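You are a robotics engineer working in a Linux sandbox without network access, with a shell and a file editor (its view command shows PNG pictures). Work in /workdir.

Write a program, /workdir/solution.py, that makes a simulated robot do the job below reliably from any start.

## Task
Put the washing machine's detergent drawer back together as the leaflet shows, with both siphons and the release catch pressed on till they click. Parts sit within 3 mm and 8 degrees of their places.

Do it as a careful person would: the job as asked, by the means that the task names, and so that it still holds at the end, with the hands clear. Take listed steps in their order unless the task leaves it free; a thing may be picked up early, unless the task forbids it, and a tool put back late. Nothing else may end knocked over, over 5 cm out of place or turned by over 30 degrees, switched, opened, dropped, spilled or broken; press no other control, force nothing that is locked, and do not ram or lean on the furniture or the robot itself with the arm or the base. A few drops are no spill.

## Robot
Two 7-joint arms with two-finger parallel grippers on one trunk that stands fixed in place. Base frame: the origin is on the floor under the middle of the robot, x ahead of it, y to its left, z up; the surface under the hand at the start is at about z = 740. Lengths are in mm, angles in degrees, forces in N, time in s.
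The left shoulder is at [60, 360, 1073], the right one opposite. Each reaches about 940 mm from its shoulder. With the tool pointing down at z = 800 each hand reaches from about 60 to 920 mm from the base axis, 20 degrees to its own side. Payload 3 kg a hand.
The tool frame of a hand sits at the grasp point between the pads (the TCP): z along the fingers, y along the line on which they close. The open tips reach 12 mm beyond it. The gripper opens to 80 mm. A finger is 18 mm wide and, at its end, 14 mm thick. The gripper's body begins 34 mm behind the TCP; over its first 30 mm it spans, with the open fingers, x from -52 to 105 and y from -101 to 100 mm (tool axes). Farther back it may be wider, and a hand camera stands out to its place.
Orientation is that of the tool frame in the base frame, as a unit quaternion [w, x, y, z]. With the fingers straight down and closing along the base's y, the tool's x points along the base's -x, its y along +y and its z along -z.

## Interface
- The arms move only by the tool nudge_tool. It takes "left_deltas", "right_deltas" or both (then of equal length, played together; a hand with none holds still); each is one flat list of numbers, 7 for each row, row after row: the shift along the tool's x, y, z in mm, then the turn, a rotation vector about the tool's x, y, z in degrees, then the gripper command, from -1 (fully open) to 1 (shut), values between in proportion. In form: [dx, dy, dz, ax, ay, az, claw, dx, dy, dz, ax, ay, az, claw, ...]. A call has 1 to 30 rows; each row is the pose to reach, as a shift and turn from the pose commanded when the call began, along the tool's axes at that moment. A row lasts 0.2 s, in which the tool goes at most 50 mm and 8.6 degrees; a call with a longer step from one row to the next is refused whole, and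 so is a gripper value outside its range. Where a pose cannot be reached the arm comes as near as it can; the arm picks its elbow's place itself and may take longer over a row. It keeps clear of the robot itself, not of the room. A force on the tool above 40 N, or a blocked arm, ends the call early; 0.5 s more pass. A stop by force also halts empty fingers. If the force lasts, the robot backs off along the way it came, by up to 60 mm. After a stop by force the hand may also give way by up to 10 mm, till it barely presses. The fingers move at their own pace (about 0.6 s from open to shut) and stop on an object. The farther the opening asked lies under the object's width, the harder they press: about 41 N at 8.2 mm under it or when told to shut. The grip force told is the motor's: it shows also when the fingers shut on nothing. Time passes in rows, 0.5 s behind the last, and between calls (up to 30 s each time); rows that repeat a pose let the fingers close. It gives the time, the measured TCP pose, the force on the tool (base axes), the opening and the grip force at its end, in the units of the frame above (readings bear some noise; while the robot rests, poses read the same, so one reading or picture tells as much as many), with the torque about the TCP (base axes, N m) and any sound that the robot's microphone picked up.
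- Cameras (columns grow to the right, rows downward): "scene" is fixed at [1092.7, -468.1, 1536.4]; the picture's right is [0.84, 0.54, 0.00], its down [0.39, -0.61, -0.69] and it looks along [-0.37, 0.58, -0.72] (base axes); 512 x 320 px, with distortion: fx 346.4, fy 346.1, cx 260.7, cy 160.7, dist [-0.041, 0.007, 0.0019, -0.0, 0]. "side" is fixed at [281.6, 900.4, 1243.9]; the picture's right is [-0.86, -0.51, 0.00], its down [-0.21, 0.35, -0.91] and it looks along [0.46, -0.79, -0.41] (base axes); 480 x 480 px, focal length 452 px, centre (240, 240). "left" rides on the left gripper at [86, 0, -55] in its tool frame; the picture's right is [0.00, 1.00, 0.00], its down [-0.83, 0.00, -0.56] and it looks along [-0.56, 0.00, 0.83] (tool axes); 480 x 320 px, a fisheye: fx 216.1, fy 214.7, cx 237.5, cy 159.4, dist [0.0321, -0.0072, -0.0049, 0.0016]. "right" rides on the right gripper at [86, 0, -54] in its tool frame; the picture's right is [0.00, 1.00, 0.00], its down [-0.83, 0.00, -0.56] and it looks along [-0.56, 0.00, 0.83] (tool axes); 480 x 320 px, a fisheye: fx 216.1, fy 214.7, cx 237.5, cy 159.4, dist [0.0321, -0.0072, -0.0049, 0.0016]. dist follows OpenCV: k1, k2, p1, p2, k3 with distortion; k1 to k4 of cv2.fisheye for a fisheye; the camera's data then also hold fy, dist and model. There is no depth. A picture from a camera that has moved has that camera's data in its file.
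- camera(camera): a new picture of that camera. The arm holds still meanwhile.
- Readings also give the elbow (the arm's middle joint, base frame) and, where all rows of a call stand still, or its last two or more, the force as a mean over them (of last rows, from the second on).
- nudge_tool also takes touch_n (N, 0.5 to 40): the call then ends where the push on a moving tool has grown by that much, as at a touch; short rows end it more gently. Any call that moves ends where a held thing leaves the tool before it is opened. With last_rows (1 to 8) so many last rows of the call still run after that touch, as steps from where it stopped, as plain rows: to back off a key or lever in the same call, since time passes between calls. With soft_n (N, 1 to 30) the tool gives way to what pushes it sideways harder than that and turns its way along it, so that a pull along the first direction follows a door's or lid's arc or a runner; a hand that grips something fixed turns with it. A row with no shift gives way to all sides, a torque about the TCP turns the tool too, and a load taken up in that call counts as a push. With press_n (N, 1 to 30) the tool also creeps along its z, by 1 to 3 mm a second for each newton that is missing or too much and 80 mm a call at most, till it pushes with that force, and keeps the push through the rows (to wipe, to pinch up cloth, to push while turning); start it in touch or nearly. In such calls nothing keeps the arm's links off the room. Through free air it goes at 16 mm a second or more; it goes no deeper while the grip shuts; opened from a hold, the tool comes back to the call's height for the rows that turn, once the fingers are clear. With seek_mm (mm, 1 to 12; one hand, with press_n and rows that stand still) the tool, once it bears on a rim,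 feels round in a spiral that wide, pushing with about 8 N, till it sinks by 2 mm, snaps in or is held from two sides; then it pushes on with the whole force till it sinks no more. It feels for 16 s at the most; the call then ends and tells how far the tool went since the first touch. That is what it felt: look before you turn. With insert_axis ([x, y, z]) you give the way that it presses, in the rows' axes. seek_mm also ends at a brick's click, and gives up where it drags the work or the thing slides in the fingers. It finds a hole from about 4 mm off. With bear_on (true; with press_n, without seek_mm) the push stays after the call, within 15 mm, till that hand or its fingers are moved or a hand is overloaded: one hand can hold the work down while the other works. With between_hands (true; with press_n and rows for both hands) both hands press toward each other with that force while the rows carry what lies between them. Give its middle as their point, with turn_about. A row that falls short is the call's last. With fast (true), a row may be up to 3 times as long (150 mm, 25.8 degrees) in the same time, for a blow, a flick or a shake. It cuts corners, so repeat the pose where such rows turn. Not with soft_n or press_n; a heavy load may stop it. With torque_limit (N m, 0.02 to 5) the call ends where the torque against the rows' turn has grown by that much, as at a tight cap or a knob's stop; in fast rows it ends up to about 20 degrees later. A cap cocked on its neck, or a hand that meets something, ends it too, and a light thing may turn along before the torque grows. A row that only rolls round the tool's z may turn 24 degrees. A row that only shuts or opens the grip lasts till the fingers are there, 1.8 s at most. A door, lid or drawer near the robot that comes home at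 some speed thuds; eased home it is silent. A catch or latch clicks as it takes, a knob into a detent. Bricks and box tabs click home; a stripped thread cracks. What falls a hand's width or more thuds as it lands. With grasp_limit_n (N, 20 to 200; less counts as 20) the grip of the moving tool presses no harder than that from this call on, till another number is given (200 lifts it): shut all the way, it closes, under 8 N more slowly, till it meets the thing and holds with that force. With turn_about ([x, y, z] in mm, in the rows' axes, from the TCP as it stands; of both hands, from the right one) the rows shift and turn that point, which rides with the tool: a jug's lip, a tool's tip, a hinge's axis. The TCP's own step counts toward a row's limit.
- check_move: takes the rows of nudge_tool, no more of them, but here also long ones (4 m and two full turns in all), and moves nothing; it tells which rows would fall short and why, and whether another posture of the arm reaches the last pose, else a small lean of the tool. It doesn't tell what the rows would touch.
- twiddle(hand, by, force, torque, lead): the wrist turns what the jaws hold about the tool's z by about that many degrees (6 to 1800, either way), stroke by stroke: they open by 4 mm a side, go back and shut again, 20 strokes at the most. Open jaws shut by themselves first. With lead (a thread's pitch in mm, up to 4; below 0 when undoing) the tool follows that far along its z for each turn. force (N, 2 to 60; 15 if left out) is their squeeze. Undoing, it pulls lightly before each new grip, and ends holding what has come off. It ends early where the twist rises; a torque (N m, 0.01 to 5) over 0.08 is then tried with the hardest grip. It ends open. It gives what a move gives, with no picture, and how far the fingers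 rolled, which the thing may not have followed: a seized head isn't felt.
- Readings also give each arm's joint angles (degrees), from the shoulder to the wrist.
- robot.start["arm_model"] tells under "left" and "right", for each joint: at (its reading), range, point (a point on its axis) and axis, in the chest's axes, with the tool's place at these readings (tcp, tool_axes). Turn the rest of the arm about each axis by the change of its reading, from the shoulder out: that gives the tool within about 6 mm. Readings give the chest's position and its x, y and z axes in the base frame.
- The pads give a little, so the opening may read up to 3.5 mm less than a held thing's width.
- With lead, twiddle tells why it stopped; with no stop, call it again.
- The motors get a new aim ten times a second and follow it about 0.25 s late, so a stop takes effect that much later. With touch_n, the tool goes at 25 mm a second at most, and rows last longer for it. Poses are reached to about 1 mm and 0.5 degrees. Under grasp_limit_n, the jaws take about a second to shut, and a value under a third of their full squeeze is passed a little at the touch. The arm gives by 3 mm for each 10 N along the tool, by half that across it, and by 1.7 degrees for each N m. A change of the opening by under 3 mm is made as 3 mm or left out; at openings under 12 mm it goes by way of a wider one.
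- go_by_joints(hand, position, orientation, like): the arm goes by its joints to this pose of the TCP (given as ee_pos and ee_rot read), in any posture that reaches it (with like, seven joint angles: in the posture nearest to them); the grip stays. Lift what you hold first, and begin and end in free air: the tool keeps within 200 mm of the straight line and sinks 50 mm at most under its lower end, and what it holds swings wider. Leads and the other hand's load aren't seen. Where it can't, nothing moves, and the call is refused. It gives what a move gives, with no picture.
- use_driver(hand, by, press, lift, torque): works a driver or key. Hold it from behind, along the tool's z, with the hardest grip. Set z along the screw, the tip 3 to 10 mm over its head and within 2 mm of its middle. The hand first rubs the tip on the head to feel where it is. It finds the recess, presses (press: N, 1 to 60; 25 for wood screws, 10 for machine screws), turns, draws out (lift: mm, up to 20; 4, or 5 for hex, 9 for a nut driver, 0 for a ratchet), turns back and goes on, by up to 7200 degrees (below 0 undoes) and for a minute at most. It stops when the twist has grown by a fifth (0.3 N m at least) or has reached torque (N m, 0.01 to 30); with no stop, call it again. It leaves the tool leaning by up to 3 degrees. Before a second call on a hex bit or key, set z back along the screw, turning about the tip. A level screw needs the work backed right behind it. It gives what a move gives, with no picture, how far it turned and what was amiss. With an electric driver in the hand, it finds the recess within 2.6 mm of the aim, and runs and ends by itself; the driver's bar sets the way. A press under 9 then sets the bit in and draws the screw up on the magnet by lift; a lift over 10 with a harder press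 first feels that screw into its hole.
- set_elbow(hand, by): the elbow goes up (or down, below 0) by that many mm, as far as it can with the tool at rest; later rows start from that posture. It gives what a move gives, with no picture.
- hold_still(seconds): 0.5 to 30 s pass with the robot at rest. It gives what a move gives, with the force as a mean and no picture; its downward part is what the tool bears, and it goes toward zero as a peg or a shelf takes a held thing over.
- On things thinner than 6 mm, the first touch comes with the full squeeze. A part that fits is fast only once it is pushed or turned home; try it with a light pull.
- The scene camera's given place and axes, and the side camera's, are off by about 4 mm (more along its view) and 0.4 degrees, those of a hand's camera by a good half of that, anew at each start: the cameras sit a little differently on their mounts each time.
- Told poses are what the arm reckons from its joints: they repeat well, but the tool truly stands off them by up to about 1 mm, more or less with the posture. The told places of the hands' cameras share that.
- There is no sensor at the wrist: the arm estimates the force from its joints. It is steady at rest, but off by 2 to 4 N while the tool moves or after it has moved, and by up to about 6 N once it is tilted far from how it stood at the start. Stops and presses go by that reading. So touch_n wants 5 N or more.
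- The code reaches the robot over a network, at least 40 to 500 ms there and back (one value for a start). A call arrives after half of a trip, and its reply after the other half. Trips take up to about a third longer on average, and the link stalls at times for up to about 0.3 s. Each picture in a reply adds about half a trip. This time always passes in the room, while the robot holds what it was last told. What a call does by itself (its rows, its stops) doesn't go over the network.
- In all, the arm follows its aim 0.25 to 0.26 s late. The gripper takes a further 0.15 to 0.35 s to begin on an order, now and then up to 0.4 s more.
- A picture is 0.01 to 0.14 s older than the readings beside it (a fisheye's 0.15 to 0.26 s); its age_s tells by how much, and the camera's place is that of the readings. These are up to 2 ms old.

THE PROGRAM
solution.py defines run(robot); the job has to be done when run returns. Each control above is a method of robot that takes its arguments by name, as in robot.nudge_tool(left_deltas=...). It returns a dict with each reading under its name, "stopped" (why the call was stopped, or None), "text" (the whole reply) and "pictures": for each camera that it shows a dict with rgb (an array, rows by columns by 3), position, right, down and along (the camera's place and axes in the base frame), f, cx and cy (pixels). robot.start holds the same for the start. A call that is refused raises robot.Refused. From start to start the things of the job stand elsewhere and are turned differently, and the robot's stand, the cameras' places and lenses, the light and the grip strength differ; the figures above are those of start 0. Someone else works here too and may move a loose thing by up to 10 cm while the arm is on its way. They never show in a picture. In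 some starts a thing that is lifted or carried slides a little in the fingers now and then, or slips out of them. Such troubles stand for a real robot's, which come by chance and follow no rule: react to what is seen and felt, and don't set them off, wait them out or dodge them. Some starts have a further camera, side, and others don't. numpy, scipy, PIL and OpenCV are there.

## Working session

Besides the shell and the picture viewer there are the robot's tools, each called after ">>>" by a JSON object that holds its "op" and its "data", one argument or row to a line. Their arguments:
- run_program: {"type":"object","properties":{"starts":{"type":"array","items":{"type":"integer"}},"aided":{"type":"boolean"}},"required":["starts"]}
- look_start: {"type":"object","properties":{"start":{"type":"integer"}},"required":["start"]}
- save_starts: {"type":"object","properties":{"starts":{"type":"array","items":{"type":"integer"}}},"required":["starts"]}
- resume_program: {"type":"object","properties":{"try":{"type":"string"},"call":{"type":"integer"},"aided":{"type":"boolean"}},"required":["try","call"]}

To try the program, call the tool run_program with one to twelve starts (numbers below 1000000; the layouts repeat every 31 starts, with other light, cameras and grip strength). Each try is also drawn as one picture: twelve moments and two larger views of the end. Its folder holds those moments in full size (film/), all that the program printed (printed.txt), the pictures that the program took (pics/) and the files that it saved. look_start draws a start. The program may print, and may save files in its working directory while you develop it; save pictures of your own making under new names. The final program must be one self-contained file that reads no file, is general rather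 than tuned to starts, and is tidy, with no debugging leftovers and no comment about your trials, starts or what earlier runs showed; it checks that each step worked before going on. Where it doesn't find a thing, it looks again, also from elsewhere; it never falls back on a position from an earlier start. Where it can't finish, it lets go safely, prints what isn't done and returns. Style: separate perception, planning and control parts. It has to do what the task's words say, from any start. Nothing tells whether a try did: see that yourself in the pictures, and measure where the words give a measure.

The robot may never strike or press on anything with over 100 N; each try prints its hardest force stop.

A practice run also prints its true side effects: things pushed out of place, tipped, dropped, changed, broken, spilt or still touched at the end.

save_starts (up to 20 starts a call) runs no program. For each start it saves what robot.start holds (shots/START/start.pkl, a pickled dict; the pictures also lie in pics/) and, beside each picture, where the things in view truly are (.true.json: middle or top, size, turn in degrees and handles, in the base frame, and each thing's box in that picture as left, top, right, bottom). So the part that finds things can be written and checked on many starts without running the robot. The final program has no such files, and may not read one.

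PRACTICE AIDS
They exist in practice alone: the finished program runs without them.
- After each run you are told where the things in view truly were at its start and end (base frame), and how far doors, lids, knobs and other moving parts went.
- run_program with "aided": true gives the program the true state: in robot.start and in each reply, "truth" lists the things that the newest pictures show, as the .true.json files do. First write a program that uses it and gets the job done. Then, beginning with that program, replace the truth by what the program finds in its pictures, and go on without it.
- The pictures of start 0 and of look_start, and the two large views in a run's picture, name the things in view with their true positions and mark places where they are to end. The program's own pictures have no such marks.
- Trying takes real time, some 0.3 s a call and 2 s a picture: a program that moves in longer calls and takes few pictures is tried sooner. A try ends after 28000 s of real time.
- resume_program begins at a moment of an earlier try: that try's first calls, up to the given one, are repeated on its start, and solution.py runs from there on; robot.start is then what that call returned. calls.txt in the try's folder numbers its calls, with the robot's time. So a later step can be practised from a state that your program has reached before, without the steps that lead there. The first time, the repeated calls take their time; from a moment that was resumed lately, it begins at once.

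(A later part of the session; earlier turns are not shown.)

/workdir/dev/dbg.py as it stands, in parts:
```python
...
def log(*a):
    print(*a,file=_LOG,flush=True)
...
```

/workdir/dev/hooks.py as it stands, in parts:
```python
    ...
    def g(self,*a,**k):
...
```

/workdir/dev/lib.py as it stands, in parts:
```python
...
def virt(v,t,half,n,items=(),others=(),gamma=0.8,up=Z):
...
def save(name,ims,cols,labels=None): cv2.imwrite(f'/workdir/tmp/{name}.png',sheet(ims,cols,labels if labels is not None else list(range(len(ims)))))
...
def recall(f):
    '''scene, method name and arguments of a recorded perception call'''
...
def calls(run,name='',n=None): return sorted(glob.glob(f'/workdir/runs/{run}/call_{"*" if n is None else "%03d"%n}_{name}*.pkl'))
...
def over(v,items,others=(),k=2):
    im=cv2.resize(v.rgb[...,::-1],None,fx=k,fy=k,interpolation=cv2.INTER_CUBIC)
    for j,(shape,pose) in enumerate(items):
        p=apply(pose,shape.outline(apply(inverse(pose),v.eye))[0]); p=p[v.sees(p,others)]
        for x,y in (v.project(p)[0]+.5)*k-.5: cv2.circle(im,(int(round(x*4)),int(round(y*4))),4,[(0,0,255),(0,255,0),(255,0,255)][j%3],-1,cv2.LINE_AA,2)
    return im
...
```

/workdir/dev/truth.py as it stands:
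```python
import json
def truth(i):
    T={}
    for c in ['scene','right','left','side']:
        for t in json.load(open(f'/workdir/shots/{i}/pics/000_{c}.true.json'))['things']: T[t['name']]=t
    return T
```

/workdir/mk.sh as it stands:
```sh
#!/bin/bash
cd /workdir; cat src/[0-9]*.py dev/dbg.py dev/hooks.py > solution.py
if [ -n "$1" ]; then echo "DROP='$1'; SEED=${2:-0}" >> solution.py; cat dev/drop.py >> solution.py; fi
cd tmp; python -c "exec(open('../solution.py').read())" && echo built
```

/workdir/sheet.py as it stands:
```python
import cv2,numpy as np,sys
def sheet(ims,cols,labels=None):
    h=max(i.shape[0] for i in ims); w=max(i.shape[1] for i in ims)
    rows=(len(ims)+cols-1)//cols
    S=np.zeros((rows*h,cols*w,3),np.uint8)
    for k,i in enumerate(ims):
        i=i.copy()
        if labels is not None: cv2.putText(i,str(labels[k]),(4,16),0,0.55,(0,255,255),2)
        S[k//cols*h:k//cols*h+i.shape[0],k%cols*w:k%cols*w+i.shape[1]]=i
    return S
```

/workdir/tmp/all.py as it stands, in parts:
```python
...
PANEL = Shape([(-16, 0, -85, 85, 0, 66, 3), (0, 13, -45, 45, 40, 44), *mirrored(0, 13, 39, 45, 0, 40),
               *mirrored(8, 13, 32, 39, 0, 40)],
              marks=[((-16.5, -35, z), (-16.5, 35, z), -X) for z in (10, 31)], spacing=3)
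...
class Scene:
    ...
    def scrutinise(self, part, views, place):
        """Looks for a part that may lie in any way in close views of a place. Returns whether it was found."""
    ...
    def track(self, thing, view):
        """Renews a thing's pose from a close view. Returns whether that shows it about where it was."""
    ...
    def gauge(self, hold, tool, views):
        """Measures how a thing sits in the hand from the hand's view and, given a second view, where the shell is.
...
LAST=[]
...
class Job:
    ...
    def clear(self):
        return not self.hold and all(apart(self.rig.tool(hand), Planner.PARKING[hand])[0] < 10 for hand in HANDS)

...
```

```bash
cd /workdir && for r in 024_start234 024_start265 024_start296 023_start203; do echo == $r; awk '/== advance \(basket\)/{f=1} f' runs/$r/log.txt | grep -A3 -B2 "choose_way (Hold(right basket w32" -A5 | grep "^  \[\|^!!\|track" | sed 's/ q \[.*//; s/  */ /g; s/{.*}//; s/(<.*>)//' | cut -c1-110; done; grep -l "basket w32" runs/0[12]*/log.txt
```

```text
== 024_start234
-- track (basket v81) -> True  [897.6 -389.1 740.7 y3.0 t0.2] 0.1s
 [374] t=597.2 nudge r n=3 [895.0, -389.8, 796.4] F [0.6, 1.7, 0.3] o 29.3
 [375] t=600.6 nudge r n=5 [895.1, -389.4, 871.8] F [-0.6, -0.1, -1.6] o 29.3
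 [376] t=604.6 go_by r n=0  [581.4, -401.8, 871.1] F [0.2, 1.5, 0.0] o 29.3
 [377] t=606.0 nudge r n=4 [581.2, -402.5, 814.0] F [-0.5, -0.2, 0.6] o 29.3
 [378] snap 82 right
== 024_start265
-- track (basket v81) -> True  [898.0 -389.8 740.5 y3.0 t0.2] 0.1s
 [371] t=695.1 nudge r n=3 [895.4, -390.5, 795.6] F [0.4, 0.7, 0.1] o 29.4
 [372] t=698.5 nudge r n=5 [895.3, -390.5, 870.6] F [0.3, 0.8, -1.2] o 29.2
 [373] t=702.7 go_by r n=0  [580.8, -421.7, 871.3] F [3.0, 0.1, -0.9] o 29.2
 [374] t=704.3 nudge r n=4 [581.6, -422.8, 813.0] F [2.3, 0.2, 1.0] o 29.2
 [375] snap 82 right
== 024_start296
 [410] t=704.4 nudge r n=2 [895.2, -388.9, 795.1] F [0.0, 0.0, 1.7] o 60.3
 [411] t=706.0 nudge r n=3 [895.1, -389.0, 794.9] F [0.0, 0.2, 1.8] o 29.4
 [412] t=709.3 nudge r n=5 [895.5, -389.0, 869.8] F [0.8, -0.3, 0.5] o 0.0
!! SETBACK the basket slipped out of the fingers
 [436] t=758.4 nudge r n=2 [898.4, -380.0, 795.2] F [0.3, -1.4, 2.7] o 59.7
 [437] t=760.2 nudge r n=3 [898.3, -380.2, 795.1] F [0.4, -0.9, 2.8] o 29.4
 [438] t=763.3 nudge r n=5 [898.3, -380.3, 869.6] F [0.1, 0.3, -0.3] o 29.4
 [439] t=767.5 go_by r n=0  [561.0, -402.3, 870.4] F [0.3, -1.6, 0.7] o 29.4
 [440] t=768.9 nudge r n=4 [561.9, -402.4, 812.7] F [-0.7, -0.6, 1.9] o 29.4
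 [441] snap 101 right
== 023_start203
 [492] t=998.2 nudge r n=2 [888.6, -390.2, 792.8] F [-0.8, 0.6, 0.1] o 59.7
 [493] t=1000.5 nudge r n=3 [888.5, -390.3, 792.5] F [-0.8, 0.8, 0.2] o 29.2
 [494] t=1004.8 nudge r n=8 [888.4, -390.4, 952.5] F [0.7, 0.8, -0.3] o 29.2
 [495] t=1010.9 go_by r n=0  [587.2, -420.0, 953.0] F [1.9, -0.8, -0.3] o 29.2
 [496] t=1013.2 nudge r n=7 [588.1, -420.4, 811.4] F [0.8, -0.5, -1.7] o 29.2
 [497] snap 113 right
runs/016_start79/log.txt
runs/017_start86/log.txt
runs/017_start89/log.txt
runs/018_start110/log.txt
runs/018_start117/log.txt
runs/018_start120/log.txt
runs/021_start141/log.txt
runs/023_start203/log.txt
runs/023_start213/log.txt
runs/024_start234/log.txt
runs/024_start265/log.txt
runs/024_start296/log.txt
```

```bash
cd /workdir && for r in 024_start234 024_start265; do echo == $r; grep -B9 "SETBACK the basket" runs/$r/log.txt | sed 's/ q \[.*//; s/  */ /g; s/{.*}//; s/(<.*>)//' | cut -c1-130; done; for r in $(grep -l "basket w32" runs/0[12]*/log.txt); do echo $r $(grep "choose_grasp (basket)\|SETBACK.*basket" $r | sed 's/.*basket \(w[0-9]*\).*/\1/; s/.*slipped.*/SLIP/; s/.*missed.*/miss/'); done
```

```text
== 024_start234
 [392] t=626.0 nudge r n=9  [582.3, -400.5, 789.9] F [-1.0, -0.9, 0.8] o 41.3
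 [393] snap 85 right
-- track (basket v85) -> True  [581.1 -400.7 739.4 y120.6 t0.3] 0.1s
 [394] t=627.3 nudge r n=2 [580.7, -401.1, 789.9] F [0.2, -0.6, 0.3] o 41.3
 [395] t=628.9 nudge r n=3 [580.7, -401.2, 789.8] F [0.1, -0.7, 0.3] o 12.0
-- choose_way (Hold(right basket w12.0)) -> Way(0.1 [541.9 -13.4 744.0 y145.4 t0.2] True None) 0.0s
== insert ([541.9 -13.4 744.0 y145.4 t0.2])
 [396] t=631.0 nudge r n=7 [580.6, -401.4, 920.3] F [0.8, -1.2, -1.9] o 12.0
 [397] t=632.2 go_by r n=0  [598.3, -305.2, 920.9] F [-0.4, 3.3, -0.4] o 0.0
!! SETBACK the basket slipped out of the fingers
== 024_start265
-- track (basket v84) -> True  [582.6 -420.4 738.4 y119.8 t0.1] 0.2s
 [388] t=725.6 nudge r n=4 [582.2, -420.7, 824.0] F [0.0, 0.6, 0.8] o 41.0
 [389] t=728.4 nudge r n=10  [582.7, -420.6, 789.0] F [2.0, 1.8, 0.8] o 41.0
 [390] snap 85 right
-- track (basket v85) -> True  [582.7 -420.1 739.5 y120.0 t0.1] 0.1s
 [391] t=731.0 nudge r n=3 [582.9, -420.6, 789.2] F [1.7, 2.7, 0.6] o 11.9
-- choose_way (Hold(right basket w12.0)) -> Way(0.1 [541.9 -14.2 743.7 y144.9 t0.2] True None) 0.0s
== insert ([541.9 -14.2 743.7 y144.9 t0.2])
 [392] t=732.9 nudge r n=7 [582.4, -420.1, 908.4] F [2.3, -0.1, -1.2] o 0.0
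!! SETBACK the basket slipped out of the fingers
--
-- track (basket v91) -> True  [600.4 -424.5 739.0 y-69.4 t0.3] 0.1s
 [412] t=784.6 nudge r n=4 [599.8, -424.7, 824.7] F [2.6, 1.1, 1.3] o 40.0
 [413] t=787.4 nudge r n=10  [600.5, -424.1, 789.5] F [1.2, 0.8, 1.6] o 40.0
 [414] snap 92 right
-- track (basket v92) -> True  [601.1 -424.1 739.6 y-69.5 t0.3] 0.1s
 [415] t=789.8 nudge r n=3 [600.5, -424.1, 789.6] F [1.2, 0.7, 1.6] o 11.9
-- choose_way (Hold(right basket w12.0)) -> Way(0.1 [541.9 -14.2 743.7 y-35.1 t0.2] True None) 0.0s
== insert ([541.9 -14.2 743.7 y-35.1 t0.2])
 [416] t=791.5 nudge r n=7 [600.0, -424.5, 862.4] F [1.1, -0.1, 0.1] o 0.0
!! SETBACK the basket slipped out of the fingers
runs/016_start79/log.txt w32 SLIP w12
runs/017_start86/log.txt w32 SLIP w55 w12
runs/017_start89/log.txt w32 !! SETBACK the basket is not where it was w32 SLIP w69 w12 !! SETBACK the basket is not where it was w12
runs/018_start110/log.txt w32 w12
runs/018_start117/log.txt w32 miss w32 w12
runs/018_start120/log.txt w32 !! SETBACK the basket is not where it was w32 w12
runs/021_start141/log.txt w32 !! SETBACK the basket is not where it was w12
runs/023_start203/log.txt w32 miss w32 miss w32 miss w32 miss w32 w12
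runs/023_start213/log.txt w32 w12
runs/024_start234/log.txt w32 w12 SLIP w12
runs/024_start265/log.txt w32 w12 SLIP w12 SLIP w12
runs/024_start296/log.txt w32 SLIP w32 w12
```

```bash
cd /workdir && python - <<'P'
import re,glob,collections
N=collections.Counter(); S=collections.Counter(); starts=collections.defaultdict(list)
for f in sorted(glob.glob('runs/01[5-9]*/log.txt')+glob.glob('runs/02*/log.txt')):
    cur=None
    for l in open(f):
        m=re.match(r'-- choose_way \(Hold\(\w+ (.*?) w([\d.]+)\)',l)
        if m: cur=(m[1].split()[-1],round(float(m[2]))); N[cur]+=1
        if 'slipped out' in l and l.startswith('!!'): S[cur]+=1; starts[f[5:-8]].append(cur)
for k in sorted(N): print(k,N[k],S[k])
print({k:[f'{a}{b}' for a,b in v] for k,v in starts.items()})
P
```

```text
('basket', 12) 116 26
('basket', 32) 13 4
('basket', 44) 1 0
('basket', 55) 1 0
('basket', 69) 2 0
('catch', 16) 1 0
('catch', 22) 2 0
('catch', 26) 94 16
('catch', 38) 31 7
('catch', 43) 1 0
('cover', 31) 125 31
('cover', 52) 1 0
('gate', 4) 1 0
('gate', 12) 94 24
('gate', 32) 26 3
('gate', 45) 2 0
('panel', 13) 16 2
('panel', 16) 70 26
('panel', 18) 44 2
('panel', 66) 3 0
('shell', 3) 90 2
('sieve', 4) 1 0
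('sieve', 12) 101 24
('sieve', 32) 5 1
('sieve', 45) 9 0
('siphon', 19) 522 61
('siphon', 29) 16 3
('siphon', 33) 1 0
{'016_start74': ['siphon19', 'siphon19', 'cover31', 'catch26', 'sieve12', 'gate12', 'basket12', 'panel16'], '016_start75': ['siphon19', 'siphon19', 'cover31', 'catch26', 'sieve12', 'gate12', 'basket12', 'panel16'], '016_start76': ['siphon29', 'siphon19', 'cover31', 'catch26', 'sieve12', 'gate12', 'basket12', 'basket12', 'panel16'], '016_start77': ['siphon19', 'siphon19', 'cover31', 'catch26', 'sieve12', 'gate12', 'basket12', 'panel16', 'panel13'], '016_start78': ['siphon19', 'siphon19', 'cover31', 'panel16', 'panel16'], '016_start79': ['siphon19', 'siphon19', 'cover31', 'catch26', 'sieve12', 'gate12', 'basket32', 'panel16'], '016_start80': ['siphon19', 'siphon19', 'siphon19', 'siphon19', 'cover31', 'catch26', 'sieve12', 'gate12', 'gate32', 'basket12', 'panel16'], '016_start81': ['siphon19', 'siphon19', 'cover31', 'catch26', 'sieve12', 'gate12', 'basket12', 'panel16'], '016_start82': ['siphon19', 'siphon19', 'cover31', 'catch38', 'sieve12', 'gate12', 'gate32', 'basket12', 'panel16'], '016_start83': ['siphon19', 'siphon19', 'cover31', 'catch38', 'sieve12', 'gate12', 'basket12', 'panel16'], '016_start84': ['siphon19', 'siphon19', 'cover31', 'catch26', 'sieve12', 'gate12', 'basket12', 'panel16'], '016_start85': ['siphon19', 'siphon19', 'cover31', 'catch38', 'sieve12', 'gate12', 'gate12', 'basket12', 'panel16'], '017_start86': ['siphon19', 'cover31', 'catch26', 'sieve12', 'gate12', 'basket32', 'panel16'], '017_start87': ['siphon19', 'siphon19', 'cover31', 'catch26', 'sieve12', 'gate12', 'basket12', 'panel16'], '017_start88': ['shell3', 'siphon19', 'siphon19', 'cover31', 'catch38', 'catch38', 'sieve12', 'gate12', 'basket12', 'panel16'], '017_start89': ['siphon19',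 'siphon19', 'cover31', 'catch26', 'sieve12', 'gate12', 'basket32', 'panel16'], '017_start90': ['siphon19', 'cover31', 'catch26', 'sieve12', 'gate12', 'basket12', 'panel16'], '017_start91': ['siphon19', 'siphon19', 'cover31', 'cover31', 'cover31'], '017_start92': ['siphon19', 'siphon19', 'cover31', 'catch38', 'sieve12', 'gate12', 'basket12', 'panel16'], '017_start93': ['shell3', 'siphon29', 'siphon19', 'siphon19', 'cover31', 'catch26', 'sieve12', 'sieve32', 'gate12', 'basket12', 'panel16'], '017_start94': ['siphon19', 'siphon19', 'cover31', 'catch38', 'sieve12', 'gate12', 'basket12', 'panel16'], '017_start95': ['siphon19', 'siphon19', 'cover31', 'catch26', 'sieve12', 'gate12', 'basket12', 'panel16'], '017_start96': ['siphon19', 'siphon19', 'cover31', 'catch26', 'sieve12', 'gate12', 'basket12', 'panel16'], '017_start97': ['siphon19', 'siphon19', 'cover31', 'catch26', 'sieve12', 'gate12', 'basket12', 'panel16'], '018_start117': ['siphon19'], '018_start119': ['siphon19'], '018_start121': ['cover31', 'panel16', 'panel13'], '019_start100': ['siphon19', 'siphon19', 'sieve12'], '019_start103': ['basket12'], '019_start104': ['siphon19'], '019_start105': ['siphon19', 'cover31'], '019_start107': ['siphon29', 'panel16'], '019_start99': ['siphon19', 'basket12'], '020_start123': ['siphon19'], '020_start124': ['siphon19'], '020_start126': ['siphon19', 'siphon19', 'sieve12'], '020_start150': ['gate12', 'gate32'], '021_start133': ['cover31', 'cover31'], '021_start135': ['basket12'], '023_start216': ['panel18'], '023_start218': ['siphon19', 'panel18'], '023_start219': ['siphon19', 'cover31'], '024_start234': ['basket12'], '024_start265': ['basket12', 'basket12'], '024_start296': ['siphon19', 'basket32']}
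```

```bash
cd /workdir && ./mk.sh
```

```text
built
```

>>> {"op": "run_program", "data": {
  "starts": [296,232,233,235,236,237,238,239,240,241,242,243]
}}

```text
start 296: the program ran to its end; ended at 1127 s after 617 calls; force stops 0; side effects: none; picture: runs/025_start296/film.png
truly, at the start (base frame, mm): detergent drawer shell middle [637.0, -117.0, 760.0], turned -20.0 degrees; liquid gate middle [786.0, -315.0, 774.0], turned -89.0 degrees; fluff sieve middle [787.0, -385.0, 774.0], turned -89.0 degrees; tab basket middle [896.0, -389.0, 767.0], turned 3.0 degrees; siphon cover middle [688.0, 112.0, 750.0], turned -13.0 degrees; front panel middle [682.0, 208.0, 773.0], turned -83.0 degrees; blue siphon middle [730.0, 351.0, 749.0], turned 57.0 degrees; green siphon middle [692.0, -323.0, 749.0], turned -168.0 degrees; release catch middle [853.0, -170.0, 751.0], turned 155.0 degrees; slotted block middle [787.0, -350.0, 750.0], turned -89.0 degrees
truly, at the end (base frame, mm): detergent drawer shell middle [575.0, -98.0, 760.0], turned -35.0 degrees; liquid gate middle [552.0, -141.0, 772.0], turned -35.0 degrees; fluff sieve middle [678.0, -110.0, 772.0], turned -35.0 degrees; tab basket middle [541.0, -16.0, 771.0], turned 145.0 degrees; siphon cover middle [556.0, -85.0, 784.0], turned -35.0 degrees; front panel middle [469.0, -23.0, 774.0], turned -35.0 degrees; blue siphon middle [520.0, -59.0, 759.0], turned 134.0 degrees; green siphon middle [593.0, -111.0, 759.0], turned -11.0 degrees; release catch middle [657.0, -156.0, 779.0], turned -35.0 degrees
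The drawer is put together.

start 232: the program ran to its end; ended at 762 s after 455 calls; force stops 0; side effects: none; picture: runs/025_start232/film.png
truly, at the start (base frame, mm): detergent drawer shell middle [774.0, -16.0, 760.0], turned -89.0 degrees; liquid gate middle [782.0, -204.0, 774.0], turned -80.0 degrees; fluff sieve middle [794.0, -273.0, 774.0], turned -80.0 degrees; tab basket middle [817.0, -400.0, 767.0], turned -51.0 degrees; siphon cover middle [833.0, 308.0, 750.0], turned 85.0 degrees; front panel middle [676.0, 360.0, 773.0], turned 108.0 degrees; blue siphon middle [666.0, 233.0, 749.0], turned -20.0 degrees; green siphon middle [710.0, 149.0, 749.0], turned 85.0 degrees; release catch middle [588.0, -153.0, 751.0], turned 2.0 degrees; slotted block middle [788.0, -239.0, 750.0], turned -80.0 degrees
truly, at the end (base frame, mm): detergent drawer shell middle [495.0, 46.0, 760.0], turned -73.0 degrees; liquid gate middle [450.0, 27.0, 772.0], turned -73.0 degrees; fluff sieve middle [568.0, -27.0, 772.0], turned -73.0 degrees; tab basket middle [520.0, 132.0, 771.0], turned -74.0 degrees; siphon cover middle [489.0, 67.0, 784.0], turned -73.0 degrees; front panel middle [458.0, 171.0, 774.0], turned -73.0 degrees; blue siphon middle [476.0, 111.0, 759.0], turned 172.0 degrees; green siphon middle [501.0, 25.0, 759.0], turned -73.0 degrees; release catch middle [523.0, -49.0, 779.0], turned 107.0 degrees
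The drawer is put together.

start 233: the program ran to its end; ended at 824 s after 446 calls; force stops 0; side effects: none; picture: runs/025_start233/film.png
truly, at the start (base frame, mm): detergent drawer shell middle [548.0, 98.0, 760.0], turned 163.0 degrees; liquid gate middle [692.0, -112.0, 774.0], turned -67.0 degrees; fluff sieve middle [720.0, -177.0, 774.0], turned -67.0 degrees; tab basket middle [802.0, -119.0, 767.0], turned 79.0 degrees; siphon cover middle [795.0, 278.0, 750.0], turned 43.0 degrees; front panel middle [618.0, 517.0, 773.0], turned -78.0 degrees; blue siphon middle [647.0, 386.0, 749.0], turned -14.0 degrees; green siphon middle [550.0, -179.0, 749.0], turned 29.0 degrees; release catch middle [853.0, -14.0, 751.0], turned -92.0 degrees; slotted block middle [706.0, -145.0, 750.0], turned -67.0 degrees
truly, at the end (base frame, mm): detergent drawer shell middle [548.0, 98.0, 760.0], turned 163.0 degrees; liquid gate middle [557.0, 147.0, 772.0], turned -17.0 degrees; fluff sieve middle [447.0, 78.0, 772.0], turned -17.0 degrees; tab basket middle [606.0, 30.0, 771.0], turned 163.0 degrees; siphon cover middle [570.0, 92.0, 784.0], turned -17.0 degrees; front panel middle [672.0, 60.0, 774.0], turned 163.0 degrees; blue siphon middle [613.0, 79.0, 759.0], turned -18.0 degrees; green siphon middle [527.0, 105.0, 759.0], turned -84.0 degrees; release catch middle [453.0, 128.0, 779.0], turned 163.0 degrees
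The drawer is put together.

start 235: the program ran to its end; ended at 851 s after 455 calls; force stops 0; side effects: none; picture: runs/025_start235/film.png
truly, at the start (base frame, mm): detergent drawer shell middle [650.0, 19.0, 760.0], turned -44.0 degrees; liquid gate middle [684.0, -213.0, 774.0], turned -122.0 degrees; fluff sieve middle [647.0, -272.0, 774.0], turned -122.0 degrees; tab basket middle [621.0, -360.0, 767.0], turned -11.0 degrees; siphon cover middle [918.0, 370.0, 750.0], turned 48.0 degrees; front panel middle [702.0, 304.0, 773.0], turned 178.0 degrees; blue siphon middle [583.0, 370.0, 749.0], turned 66.0 degrees; green siphon middle [870.0, -119.0, 749.0], turned -176.0 degrees; release catch middle [832.0, -235.0, 751.0], turned -99.0 degrees; slotted block middle [666.0, -243.0, 750.0], turned -122.0 degrees
truly, at the end (base frame, mm): detergent drawer shell middle [559.0, 5.0, 760.0], turned -59.0 degrees; liquid gate middle [520.0, -24.0, 772.0], turned -59.0 degrees; fluff sieve middle [647.0, -48.0, 772.0], turned -59.0 degrees; tab basket middle [562.0, 95.0, 771.0], turned -59.0 degrees; siphon cover middle [547.0, 25.0, 784.0], turned -59.0 degrees; front panel middle [493.0, 118.0, 774.0], turned -59.0 degrees; blue siphon middle [525.0, 64.0, 759.0], turned -83.0 degrees; green siphon middle [570.0, -14.0, 759.0], turned 142.0 degrees; release catch middle [610.0, -81.0, 779.0], turned -60.0 degrees; slotted block middle [666.0, -243.0, 750.0], turned -122.0 degrees
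The drawer is put together.

start 236: the program ran to its end; ended at 813 s after 431 calls; force stops 0; side effects: none; picture: runs/025_start236/film.png
truly, at the start (base frame, mm): detergent drawer shell middle [603.0, 53.0, 760.0], turned 170.0 degrees; liquid gate middle [710.0, -209.0, 774.0], turned -83.0 degrees; fluff sieve middle [718.0, -279.0, 774.0], turned -83.0 degrees; tab basket middle [803.0, -65.0, 767.0], turned -157.0 degrees; siphon cover middle [866.0, 378.0, 750.0], turned -6.0 degrees; front panel middle [553.0, 480.0, 773.0], turned 77.0 degrees; blue siphon middle [804.0, 236.0, 749.0], turned -80.0 degrees; green siphon middle [641.0, -74.0, 749.0], turned 147.0 degrees; release catch middle [721.0, -410.0, 751.0], turned 154.0 degrees; slotted block middle [714.0, -244.0, 750.0], turned -83.0 degrees
truly, at the end (base frame, mm): detergent drawer shell middle [506.0, 100.0, 760.0], turned -174.0 degrees; liquid gate middle [495.0, 148.0, 772.0], turned 6.0 degrees; fluff sieve middle [421.0, 42.0, 772.0], turned 5.0 degrees; tab basket middle [587.0, 59.0, 771.0], turned -174.0 degrees; siphon cover middle [528.0, 102.0, 784.0], turned -174.0 degrees; front panel middle [636.0, 113.0, 774.0], turned -174.0 degrees; blue siphon middle [573.0, 107.0, 759.0], turned -16.0 degrees; release catch middle [407.0, 90.0, 779.0], turned 5.0 degrees
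The drawer is put together.

start 237: the program ran to its end; ended at 649 s after 392 calls; force stops 0; side effects: none; picture: runs/025_start237/film.png
truly, at the start (base frame, mm): detergent drawer shell middle [703.0, -78.0, 760.0], turned 81.0 degrees; liquid gate middle [770.0, -275.0, 774.0], turned -88.0 degrees; fluff sieve middle [773.0, -345.0, 774.0], turned -88.0 degrees; tab basket middle [533.0, -242.0, 767.0], turned -69.0 degrees; siphon cover middle [651.0, 372.0, 750.0], turned 136.0 degrees; front panel middle [738.0, 154.0, 773.0], turned 143.0 degrees; blue siphon middle [835.0, -148.0, 749.0], turned 4.0 degrees; green siphon middle [619.0, -440.0, 749.0], turned 87.0 degrees; release catch middle [850.0, -299.0, 751.0], turned -59.0 degrees; slotted block middle [771.0, -310.0, 750.0], turned -88.0 degrees
truly, at the end (base frame, mm): detergent drawer shell middle [542.0, -4.0, 760.0], turned 51.0 degrees; liquid gate middle [584.0, -31.0, 772.0], turned 51.0 degrees; fluff sieve middle [563.0, 97.0, 772.0], turned 51.0 degrees; tab basket middle [456.0, -32.0, 771.0], turned 50.0 degrees; siphon cover middle [527.0, -22.0, 784.0], turned -129.0 degrees; front panel middle [460.0, -105.0, 774.0], turned 51.0 degrees; blue siphon middle [499.0, -57.0, 759.0], turned -40.0 degrees; green siphon middle [556.0, 13.0, 759.0], turned 51.0 degrees; release catch middle [606.0, 73.0, 779.0], turned 51.0 degrees
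The drawer is put together.

start 238: the program ran to its end; ended at 1351 s after 656 calls; force stops 0; side effects: none; picture: runs/025_start238/film.png
truly, at the start (base frame, mm): detergent drawer shell middle [608.0, -42.0, 760.0], turned -82.0 degrees; liquid gate middle [845.0, -174.0, 774.0], turned -95.0 degrees; fluff sieve middle [838.0, -244.0, 774.0], turned -95.0 degrees; tab basket middle [553.0, -285.0, 767.0], turned 35.0 degrees; siphon cover middle [822.0, 274.0, 750.0], turned 87.0 degrees; front panel middle [734.0, 429.0, 773.0], turned -179.0 degrees; blue siphon middle [764.0, 123.0, 749.0], turned -177.0 degrees; green siphon middle [696.0, -357.0, 749.0], turned -87.0 degrees; release catch middle [641.0, -231.0, 751.0], turned 63.0 degrees; slotted block middle [842.0, -209.0, 750.0], turned -95.0 degrees
truly, at the end (base frame, mm): detergent drawer shell middle [600.0, -156.0, 760.0], turned -82.0 degrees; liquid gate middle [553.0, -168.0, 772.0], turned 98.0 degrees; fluff sieve middle [660.0, -240.0, 772.0], turned -82.0 degrees; tab basket middle [638.0, -74.0, 771.0], turned -82.0 degrees; siphon cover middle [597.0, -132.0, 784.0], turned -82.0 degrees; front panel middle [640.0, 200.0, 755.0], turned -150.0 degrees; blue siphon middle [591.0, -89.0, 759.0], turned -150.0 degrees; green siphon middle [603.0, -178.0, 759.0], turned -63.0 degrees; release catch middle [613.0, -255.0, 779.0], turned 97.0 degrees
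Not fitted: front panel. The last setback: the right hand was stopped: stopped in row 5 (right hand): the force on the tool changed by as much as was asked; the commanded pose now lies on the row's line, as far along as the tool got.

start 239: the program ran to its end; ended at 650 s after 416 calls; force stops 0; side effects: none; picture: runs/025_start239/film.png
truly, at the start (base frame, mm): detergent drawer shell middle [762.0, -36.0, 760.0], turned -74.0 degrees; liquid gate middle [810.0, -245.0, 774.0], turned -91.0 degrees; fluff sieve middle [808.0, -315.0, 774.0], turned -91.0 degrees; tab basket middle [528.0, -238.0, 767.0], turned -62.0 degrees; siphon cover middle [649.0, 229.0, 750.0], turned 106.0 degrees; front panel middle [718.0, 408.0, 773.0], turned 119.0 degrees; blue siphon middle [797.0, 183.0, 749.0], turned -71.0 degrees; green siphon middle [628.0, -332.0, 749.0], turned 111.0 degrees; release catch middle [598.0, 63.0, 751.0], turned -121.0 degrees; slotted block middle [809.0, -280.0, 750.0], turned -91.0 degrees
truly, at the end (base frame, mm): detergent drawer shell middle [456.0, -35.0, 760.0], turned -89.0 degrees; liquid gate middle [408.0, -41.0, 773.0], turned 91.0 degrees; fluff sieve middle [506.0, -125.0, 772.0], turned -89.0 degrees; tab basket middle [503.0, 42.0, 771.0], turned 91.0 degrees; siphon cover middle [456.0, -12.0, 784.0], turned 91.0 degrees; front panel middle [455.0, 95.0, 774.0], turned -89.0 degrees; blue siphon middle [455.0, 33.0, 759.0], turned 1.0 degrees; green siphon middle [457.0, -57.0, 759.0], turned -96.0 degrees; release catch middle [458.0, -135.0, 779.0], turned -89.0 degrees
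The drawer is put together.

start 240: the program ran to its end; ended at 877 s after 507 calls; force stops 0; side effects: none; picture: runs/025_start240/film.png
truly, at the start (base frame, mm): detergent drawer shell middle [584.0, 2.0, 760.0], turned -127.0 degrees; liquid gate middle [784.0, -198.0, 774.0], turned -91.0 degrees; fluff sieve middle [782.0, -268.0, 774.0], turned -91.0 degrees; tab basket middle [569.0, -211.0, 767.0], turned 7.0 degrees; siphon cover middle [779.0, 169.0, 750.0], turned 87.0 degrees; front panel middle [654.0, 488.0, 773.0], turned 43.0 degrees; blue siphon middle [688.0, 233.0, 749.0], turned 161.0 degrees; green siphon middle [796.0, -30.0, 749.0], turned 176.0 degrees; release catch middle [901.0, -172.0, 751.0], turned -95.0 degrees; slotted block middle [783.0, -233.0, 750.0], turned -91.0 degrees
truly, at the end (base frame, mm): detergent drawer shell middle [525.0, 24.0, 760.0], turned -156.0 degrees; liquid gate middle [500.0, 67.0, 772.0], turned 24.0 degrees; fluff sieve middle [462.0, -57.0, 772.0], turned 24.0 degrees; tab basket middle [615.0, 10.0, 771.0], turned 24.0 degrees; siphon cover middle [546.0, 33.0, 784.0], turned 24.0 degrees; front panel middle [645.0, 77.0, 774.0], turned -156.0 degrees; blue siphon middle [587.0, 52.0, 759.0], turned 46.0 degrees; green siphon middle [505.0, 15.0, 759.0], turned -43.0 degrees; release catch middle [434.0, -16.0, 779.0], turned 24.0 degrees
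The drawer is put together.

start 241: the program ran to its end; ended at 807 s after 445 calls; force stops 0; side effects: none; picture: runs/025_start241/film.png
truly, at the start (base frame, mm): detergent drawer shell middle [743.0, 29.0, 760.0], turned -98.0 degrees; liquid gate middle [731.0, -208.0, 774.0], turned -124.0 degrees; fluff sieve middle [693.0, -266.0, 774.0], turned -124.0 degrees; tab basket middle [892.0, -207.0, 767.0], turned -166.0 degrees; siphon cover middle [838.0, 311.0, 750.0], turned -105.0 degrees; front panel middle [831.0, 504.0, 773.0], turned -178.0 degrees; blue siphon middle [867.0, -18.0, 749.0], turned 134.0 degrees; green siphon middle [613.0, 69.0, 749.0], turned -110.0 degrees; release catch middle [731.0, -420.0, 751.0], turned 45.0 degrees; slotted block middle [712.0, -237.0, 750.0], turned -124.0 degrees
truly, at the end (base frame, mm): detergent drawer shell middle [501.0, -136.0, 760.0], turned -113.0 degrees; liquid gate middle [453.0, -123.0, 772.0], turned 68.0 degrees; fluff sieve middle [512.0, -238.0, 772.0], turned -113.0 degrees; tab basket middle [576.0, -85.0, 771.0], turned 67.0 degrees; siphon cover middle [509.0, -115.0, 784.0], turned -112.0 degrees; front panel middle [551.0, -16.0, 774.0], turned -113.0 degrees; blue siphon middle [527.0, -73.0, 759.0], turned 91.0 degrees; green siphon middle [492.0, -156.0, 759.0], turned 67.0 degrees; release catch middle [463.0, -228.0, 779.0], turned 67.0 degrees
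The drawer is put together.

start 242: the program ran to its end; ended at 860 s after 433 calls; force stops 0; side effects: none; picture: runs/025_start242/film.png
truly, at the start (base frame, mm): detergent drawer shell middle [716.0, -49.0, 760.0], turned 26.0 degrees; liquid gate middle [774.0, -334.0, 774.0], turned -79.0 degrees; fluff sieve middle [787.0, -402.0, 774.0], turned -79.0 degrees; tab basket middle [568.0, -250.0, 767.0], turned -78.0 degrees; siphon cover middle [754.0, 406.0, 750.0], turned -2.0 degrees; front panel middle [692.0, 215.0, 773.0], turned 175.0 degrees; blue siphon middle [784.0, 335.0, 749.0], turned 166.0 degrees; green siphon middle [568.0, -346.0, 749.0], turned 138.0 degrees; release catch middle [902.0, -264.0, 751.0], turned 23.0 degrees; slotted block middle [780.0, -368.0, 750.0], turned -79.0 degrees
truly, at the end (base frame, mm): detergent drawer shell middle [535.0, -43.0, 760.0], turned -5.0 degrees; liquid gate middle [537.0, -92.0, 772.0], turned -4.0 degrees; fluff sieve middle [629.0, -2.0, 772.0], turned -4.0 degrees; tab basket middle [463.0, 12.0, 771.0], turned -4.0 degrees; siphon cover middle [512.0, -41.0, 784.0], turned -5.0 degrees; front panel middle [405.0, -31.0, 774.0], turned -5.0 degrees; blue siphon middle [467.0, -37.0, 759.0], turned 64.0 degrees; green siphon middle [557.0, -45.0, 759.0], turned -5.0 degrees; release catch middle [634.0, -51.0, 779.0], turned 176.0 degrees
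The drawer is put together.

start 243: the program ran to its end; ended at 768 s after 461 calls; force stops 0; side effects: none; picture: runs/025_start243/film.png
truly, at the start (base frame, mm): detergent drawer shell middle [612.0, 48.0, 760.0], turned 90.0 degrees; liquid gate middle [780.0, -185.0, 774.0], turned -90.0 degrees; fluff sieve middle [780.0, -255.0, 774.0], turned -90.0 degrees; tab basket middle [769.0, -108.0, 767.0], turned -97.0 degrees; siphon cover middle [641.0, 254.0, 750.0], turned 7.0 degrees; front panel middle [570.0, 463.0, 773.0], turned -11.0 degrees; blue siphon middle [637.0, 364.0, 749.0], turned -67.0 degrees; green siphon middle [687.0, -152.0, 749.0], turned 177.0 degrees; release catch middle [851.0, -286.0, 751.0], turned -15.0 degrees; slotted block middle [780.0, -220.0, 750.0], turned -90.0 degrees
truly, at the end (base frame, mm): detergent drawer shell middle [518.0, -11.0, 760.0], turned 75.0 degrees; liquid gate middle [567.0, -18.0, 772.0], turned 75.0 degrees; fluff sieve middle [493.0, 89.0, 772.0], turned 76.0 degrees; tab basket middle [452.0, -72.0, 771.0], turned 76.0 degrees; siphon cover middle [512.0, -33.0, 784.0], turned -104.0 degrees; front panel middle [485.0, -137.0, 774.0], turned 75.0 degrees; blue siphon middle [501.0, -77.0, 759.0], turned 44.0 degrees; green siphon middle [523.0, 10.0, 759.0], turned 97.0 degrees; release catch middle [543.0, 85.0, 779.0], turned 75.0 degrees
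The drawer is put together.
```

```bash
cd /workdir && ./sb 025 | cut -c1-420; W=170 ./lg 025_start238 | awk '/== advance \(front panel\)/{f=1} f' | grep -v "doubts\|== advance\|== line_up\|sightings" | sed 's/(<.*>)//' | head -70
```

```text
025_start232: 2 cover lies otherwise than it seemed;fingers missed the cover
025_start233: 
025_start235: shell is not where it was
025_start236: 
025_start237: 
025_start238: blue siphon slipped out of the fingers;cover slipped out of the fingers;front panel slipped out of the fingers;front panel is not where it was;front panel has slid in the fingers;4 right hand was stopped: stopped in row 7 (right hand): the force on th;2 right hand was stopped: stopped in row 6 (right hand): the force on th;2 right hand was stopped: stopped in row 7 (right hand): the force on th;10 !! RE
025_start239: green siphon lies otherwise than it seemed
025_start240: shell is not where it was;release catch lies otherwise than it seemed;basket slipped out of the fingers
025_start241: blue siphon lies otherwise than it seemed
025_start242: shell is not where it was
025_start243: green siphon is not where it was
025_start296: shell is not where it was;blue siphon slipped out of the fingers;green siphon slipped out of the fingers;front panel slipped out of the fingers
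== pick (front panel)
-- choose_grasp (front panel) -> (Hold(left front panel w18) [731.3 428.4 739.7 y-179.2 t0.1] [0.0 0.0 0.0 y0.0 t0.0])
-- track (front panel v99) -> True  [732.4 428.4 739.5 y-179.4 t0.1]
-- track (front panel v100) -> True  [732.5 428.3 740.1 y-179.2 t0.2]
-- choose_way (Hold(left front panel w18)) -> Way(0.3 [590.3 86.1 740.9 y-82.2 t0.3] True None)
== insert ([590.3 86.1 740.9 y-82.2 t0.3])
!! SETBACK the front panel slipped out of the fingers
== find (front panel)
-- scrutinise (front panel (v103 v104 v105)) -> True  [604.8 138.
== pick (front panel)
-- choose_grasp (front panel) -> None
-- choose_grasp (front panel) -> (Hold(left front panel w18) [604.8 138.5 750.1 y-83.3 t58.5] [0.0 0.0 0.0 y0.0 t22.0])
-- choose_grasp (shell) -> (Hold(right shell w3) [608.4 -46.4 739.8 y-82.2 t0.3] [0.0 0.0 0.0 y0.0 t0.0])
-- blocker (front panel) -> shell
== pick (shell)
-- choose_grasp (shell) -> (Hold(right shell w3) [608.4 -46.4 739.8 y-82.2 t0.3] [0.0 0.0 0.0 y0.0 t0.0])
-- track (shell v106) -> True  [608.4 -47.1 739.5 y-82.5 t0.2]
-- track (shell v107) -> True  [608.2 -46.9 739.4 y-82.4 t0.1]
-- choose_way (Hold(right shell w3)) -> Way(0.8 [600.0 -160.0 740.0 y-82.4 t0.0] False None)
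== put_down ([600.0 -160.0 740.0 y-82.4 t0.0])
-- gauge (Hold(right shell w3) (v108)) -> True ((0.60 0.62 172) ((0.75 172 [-0.4 0.1 -0.1 0.4 0.3 -0.1] [0.1 0.1 0.5 0.2 0.2 0.1]))) [599.7 -160.2 744.4 y-82.3 t0.5]
-- track (shell v109) -> True  [599.8 -161.4 739.6 y-82.4 t0.1]
== pick (front panel)
-- choose_grasp (front panel) -> (Hold(left front panel w18) [604.8 138.5 750.1 y-83.3 t58.5] [0.0 0.0 0.0 y0.0 t22.0])
-- track (front panel v110) -> False  [604.8 138.5 750.1 y-83.3 t58.5]
!! SETBACK the front panel is not where it was
== find (front panel)
-- scrutinise (front panel (v113 v114 v115)) -> True  [602.0 158.
== pick (front panel)
-- choose_grasp (front panel) -> (Hold(left front panel w66) [602.0 158.8 752.3 y-92.3 t89.8] [0.0 0.0 0.0 y0.0 t0.0])
-- track (front panel v116) -> True  [602.0 158.9 752.8 y-85.3 t89.8]
-- track (front panel v117) -> True  [601.6 159.9 754.1 y-75.3 t89.7]
-- choose_way (Hold(left front panel w66)) -> Way(26.4 [520.0 24.8 920.2 y-60.2 t65.4] False Hold(right front panel w18))
== hand_over ([520.0 24.8 920.2 y-60.2 t65.4] Hold(right front panel w18))
-- gauge (Hold(left front panel w66) (v118)) -> True ((0.31 0.44 169) ((0.46 213 [ 0.4 -0.2 2.5 2.3 0.6 -0.3] [0.2 0.2 0.5 0.6 0.3 0.1]))) [522.6 19.9 905.1 y-57.4 t67.8]
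!! SETBACK the front panel has slid in the fingers
-- choose_way (Hold(left front panel w66)) -> Way(26.1 [516.4 14.4 914.6 y-58.7 t66.2] False Hold(right front panel w18))
== hand_over ([516.4 14.4 914.6 y-58.7 t66.2] Hold(right front panel w18))
-- gauge (Hold(left front panel w66) (v119)) -> True ((0.44 0.44 213) ((0.44 213 [-0.1 -0.2 -0.1 0.1 -0. -0.1] [0.2 0.2 0.5 0.4 0.3 0.1]))) [516.3 14.6 914.7 y-58.7 t66.1
!! SETBACK the right hand was stopped: stopped in row 7 (right hand): the force on the tool changed by as much as was asked; the commanded pose now lies on the row's line
-- choose_way (Hold(left front panel w66)) -> Way(26.3 [568.0 44.9 915.0 y-58.8 t66.2] False Hold(right front panel w18))
== hand_over ([568.0 44.9 915.0 y-58.8 t66.2] Hold(right front panel w18))
-- gauge (Hold(left front panel w66) (v120)) -> True ((0.46 0.46 213) ((0.47 213 [ 0.1 -0.1 -0.1 -0. 0.1 -0. ] [0.2 0.2 0.5 0.4 0.3 0.1]))) [568.5 45.4 915.2 y-58.7 t66.4
!! SETBACK the right hand was stopped: stopped in row 7 (right hand): the force on the tool changed by as much as was asked; the commanded pose now lies on the row's line
-- choose_way (Hold(left front panel w66)) -> Way(26.9 [529.5 34.4 914.6 y-88.4 t66.2] False Hold(right front panel w18))
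== hand_over ([529.5 34.4 914.6 y-88.4 t66.2] Hold(right front panel w18))
-- gauge (Hold(left front panel w66) (v121)) -> True ((0.37 0.38 213) ((0.45 213 [-0.2 -0. 0. -0.2 -0.1 0.2] [0.2 0.2 0.4 0.4 0.3 0.1]))) [529.1 34.0 913.9 y-88.8 t66.0]
!! SETBACK the right hand was stopped: stopped in row 7 (right hand): the force on the tool changed by as much as was asked; the commanded pose now lies on the row's line
-- choose_way (Hold(left front panel w66)) -> Way(27.1 [537.8 30.5 905.9 y-19.9 t71.4] False Hold(right front panel w18))
== hand_over ([537.8 30.5 905.9 y-19.9 t71.4] Hold(right front panel w18))
-- gauge (Hold(left front panel w66) (v122)) -> True ((0.46 0.46 213) ((0.48 213 [ 0.3 -0. 0.3 -0. 0.1 -0.1] [0.2 0.2 0.5 0.4 0.3 0.1]))) [538.0 30.1 906.1 y-19.6 t71.3]
!! SETBACK the right hand was stopped: stopped in row 7 (right hand): the force on the tool changed by as much as was asked; the commanded pose now lies on the row's line
-- choose_way (Hold(left front panel w66)) -> Way(27.0 [587.8 48.0 934.4 y-19.9 t71.4] False Hold(right front panel w18))
== hand_over ([587.8 48.0 934.4 y-19.9 t71.4] Hold(right front panel w18))
-- gauge (Hold(left front panel w66) (v123)) -> True ((0.46 0.47 213) ((0.47 213 [-0.3 0.1 -0.4 -0.3 0.1 0. ] [0.2 0.2 0.5 0.4 0.3 0.1]))) [588.4 47.9 934.5 y-20.6 t71.0]
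!! SETBACK the right hand was stopped: stopped in row 6 (right hand): the force on the tool changed by as much as was asked; the commanded pose now lies on the row's line
-- choose_way (Hold(left front panel w66)) -> Way(27.2 [581.2 38.8 913.0 y-89.1 t66.4] False Hold(right front panel w18))
== hand_over ([581.2 38.8 913.0 y-89.1 t66.4] Hold(right front panel w18))
-- gauge (Hold(left front panel w66) (v124)) -> True ((0.41 0.43 213) ((0.49 213 [ 0.6 -0.2 0. 0.1 -0.1 0.1] [0.2 0.2 0.5 0.4 0.3 0.1]))) [581.8 38.3 913.0 y-89.3 t66.5]
!! SETBACK the right hand was stopped: stopped in row 6 (right hand): the force on the tool changed by as much as was asked; the commanded pose now lies on the row's line
-- choose_way (Hold(left front panel w66)) -> Way(28.6 [563.0 42.8 911.0 y-10.2 t85.2] False Hold(right front panel w18))
== hand_over ([563.0 42.8 911.0 y-10.2 t85.2] Hold(right front panel w18))
-- gauge (Hold(left front panel w66) (v125)) -> True ((0.44 0.44 213) ((0.47 213 [-0.3 0. -0. -0.1 -0.2 0. ] [0.2 0.2 0.5 0.4 0.3 0.1]))) [562.4 43.0 910.7 y-10.3 t85.2]
!! SETBACK the right hand was stopped: stopped in row 7 (right hand): the force on the tool changed by as much as was asked; the commanded pose now lies on the row's line
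-- choose_way (Hold(left front panel w66)) -> Way(28.7 [597.4 44.0 959.8 y-10.3 t85.2] False Hold(right front panel w18))
== hand_over ([597.4 44.0 959.8 y-10.3 t85.2] Hold(right front panel w18))
-- gauge (Hold(left front panel w66) (v126)) -> True ((0.44 0.42 213) ((0.46 210 [-0.2 0.1 0. -0.3 0.1 0. ] [0.2 0.2 0.5 0.4 0.2 0.1]))) [597.7 43.7 959.3 y-11.0 t84.7]
!! SETBACK the right hand was stopped: stopped in row 7 (right hand): the force on the tool changed by as much as was asked; the commanded pose now lies on the row's line
-- choose_way (Hold(left front panel w66)) -> Way(29.1 [591.3 -8.2 908.1 y-96.4 t62.0] False Hold(right front panel w18))
== hand_over ([591.3 -8.2 908.1 y-96.4 t62.0] Hold(right front panel w18))
```

```bash
cd /workdir && cat > dev/t70.py <<'P'
exec(open('/workdir/dev/lib.py').read())
run='025_start238'; ims=[]; L=[]
f=calls(run,'scrutinise',115)[0]; sc,name,a=recall(f); LAST.clear(); sc.scrutinise(*a); p=a[0]
print([ (round(g.evidence),round(g.contrast,2),round(g.edges,2),round(g.skin,2)) for g in LAST if isinstance(g,Guess)])
for v in a[1]: ims.append(virt(v,p.middle,(125,85),420,[(PANEL,p.pose)])); L.append(v.n)
for n in (116,117):
    f=calls(run,'track',n)[0]; sc,name,a=recall(f); LAST.clear(); sc.track(*a); print([ (round(g.evidence),round(g.contrast,2),round(g.edges,2),round(g.skin,2)) for g in LAST if isinstance(g,Guess)]); ims.append(cv2.resize(over(a[1],[(PANEL,a[0].pose)]),(420,286),interpolation=cv2.INTER_AREA)); L.append(n)
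f=calls(run,'gauge',119)[0]; sc,name,a=recall(f); sc.gauge(*a); ims.append(cv2.resize(over(a[2][0],[(PANEL,a[0].thing.pose)]),(420,286),interpolation=cv2.INTER_AREA)); L.append(119)
save('cv',[cv2.resize(i,(420,286)) for i in ims],3,L)
P
python dev/t70.py | sed 's/np.float64//g'; W=150 ./lg 025_start238 | tail -22 | grep -v "gauge\|== advance" | cut -c1-150 | tail -12; grep -c REFUSED runs/025_start238/log.txt; grep REFUSED runs/025_start238/log.txt | sort | uniq -c | cut -c1-200
```

```text
[(19266, (0.86), (0.57), (0.91)), (19266, (0.86), (0.57), (0.91)), (19154, (0.85), (0.59), (0.91)), (19062, (0.85), (0.56), (0.9))]
[(9805, (0.73), (0.65), (0.87)), (9806, (0.73), (0.65), (0.87))]
[(6974, (0.61), (0.54), (0.78)), (7098, (0.62), (0.54), (0.84))]
!! REFUSED go_by_joints it found no way there; nothing moved
!! REFUSED go_by_joints it found no way there; nothing moved
!! REFUSED go_by_joints it found no way there; nothing moved
!! SETBACK the right hand was stopped: stopped in row 5 (right hand): the force on the tool changed by as much as was asked; the commanded pose now li
-- choose_way (Hold(left front panel w66)) -> Way(29.5 [597.9 -8.8 906.7 y-80.9 t74.7] False Hold(right front panel w18))
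== hand_over ([597.9 -8.8 906.7 y-80.9 t74.7] Hold(right front panel w18))
!! SETBACK the right hand was stopped: stopped in row 5 (right hand): the force on the tool changed by as much as was asked; the commanded pose now li
-- choose_way (Hold(left front panel w66)) -> Way(46.7 [610.7 182.1 754.9 y-170.4 t91.8] False None)
== put_down ([610.7 182.1 754.9 y-170.4 t91.8])
-- track (front panel v130) -> True (<9202 c0.84 e0.50 s0.91> <9322 c0.85 e0.50 s0.91>) [611.0 182.8 754.9 y-167.6 t91.8]
trouble Setback("the right hand was stopped: stopped in row 5 (right hand): the force on the tool changed by as much as was asked; the commanded pose 
cpu 283.061708889 wall 1830.963536977768
10
     10 !! REFUSED go_by_joints it found no way there; nothing moved
```

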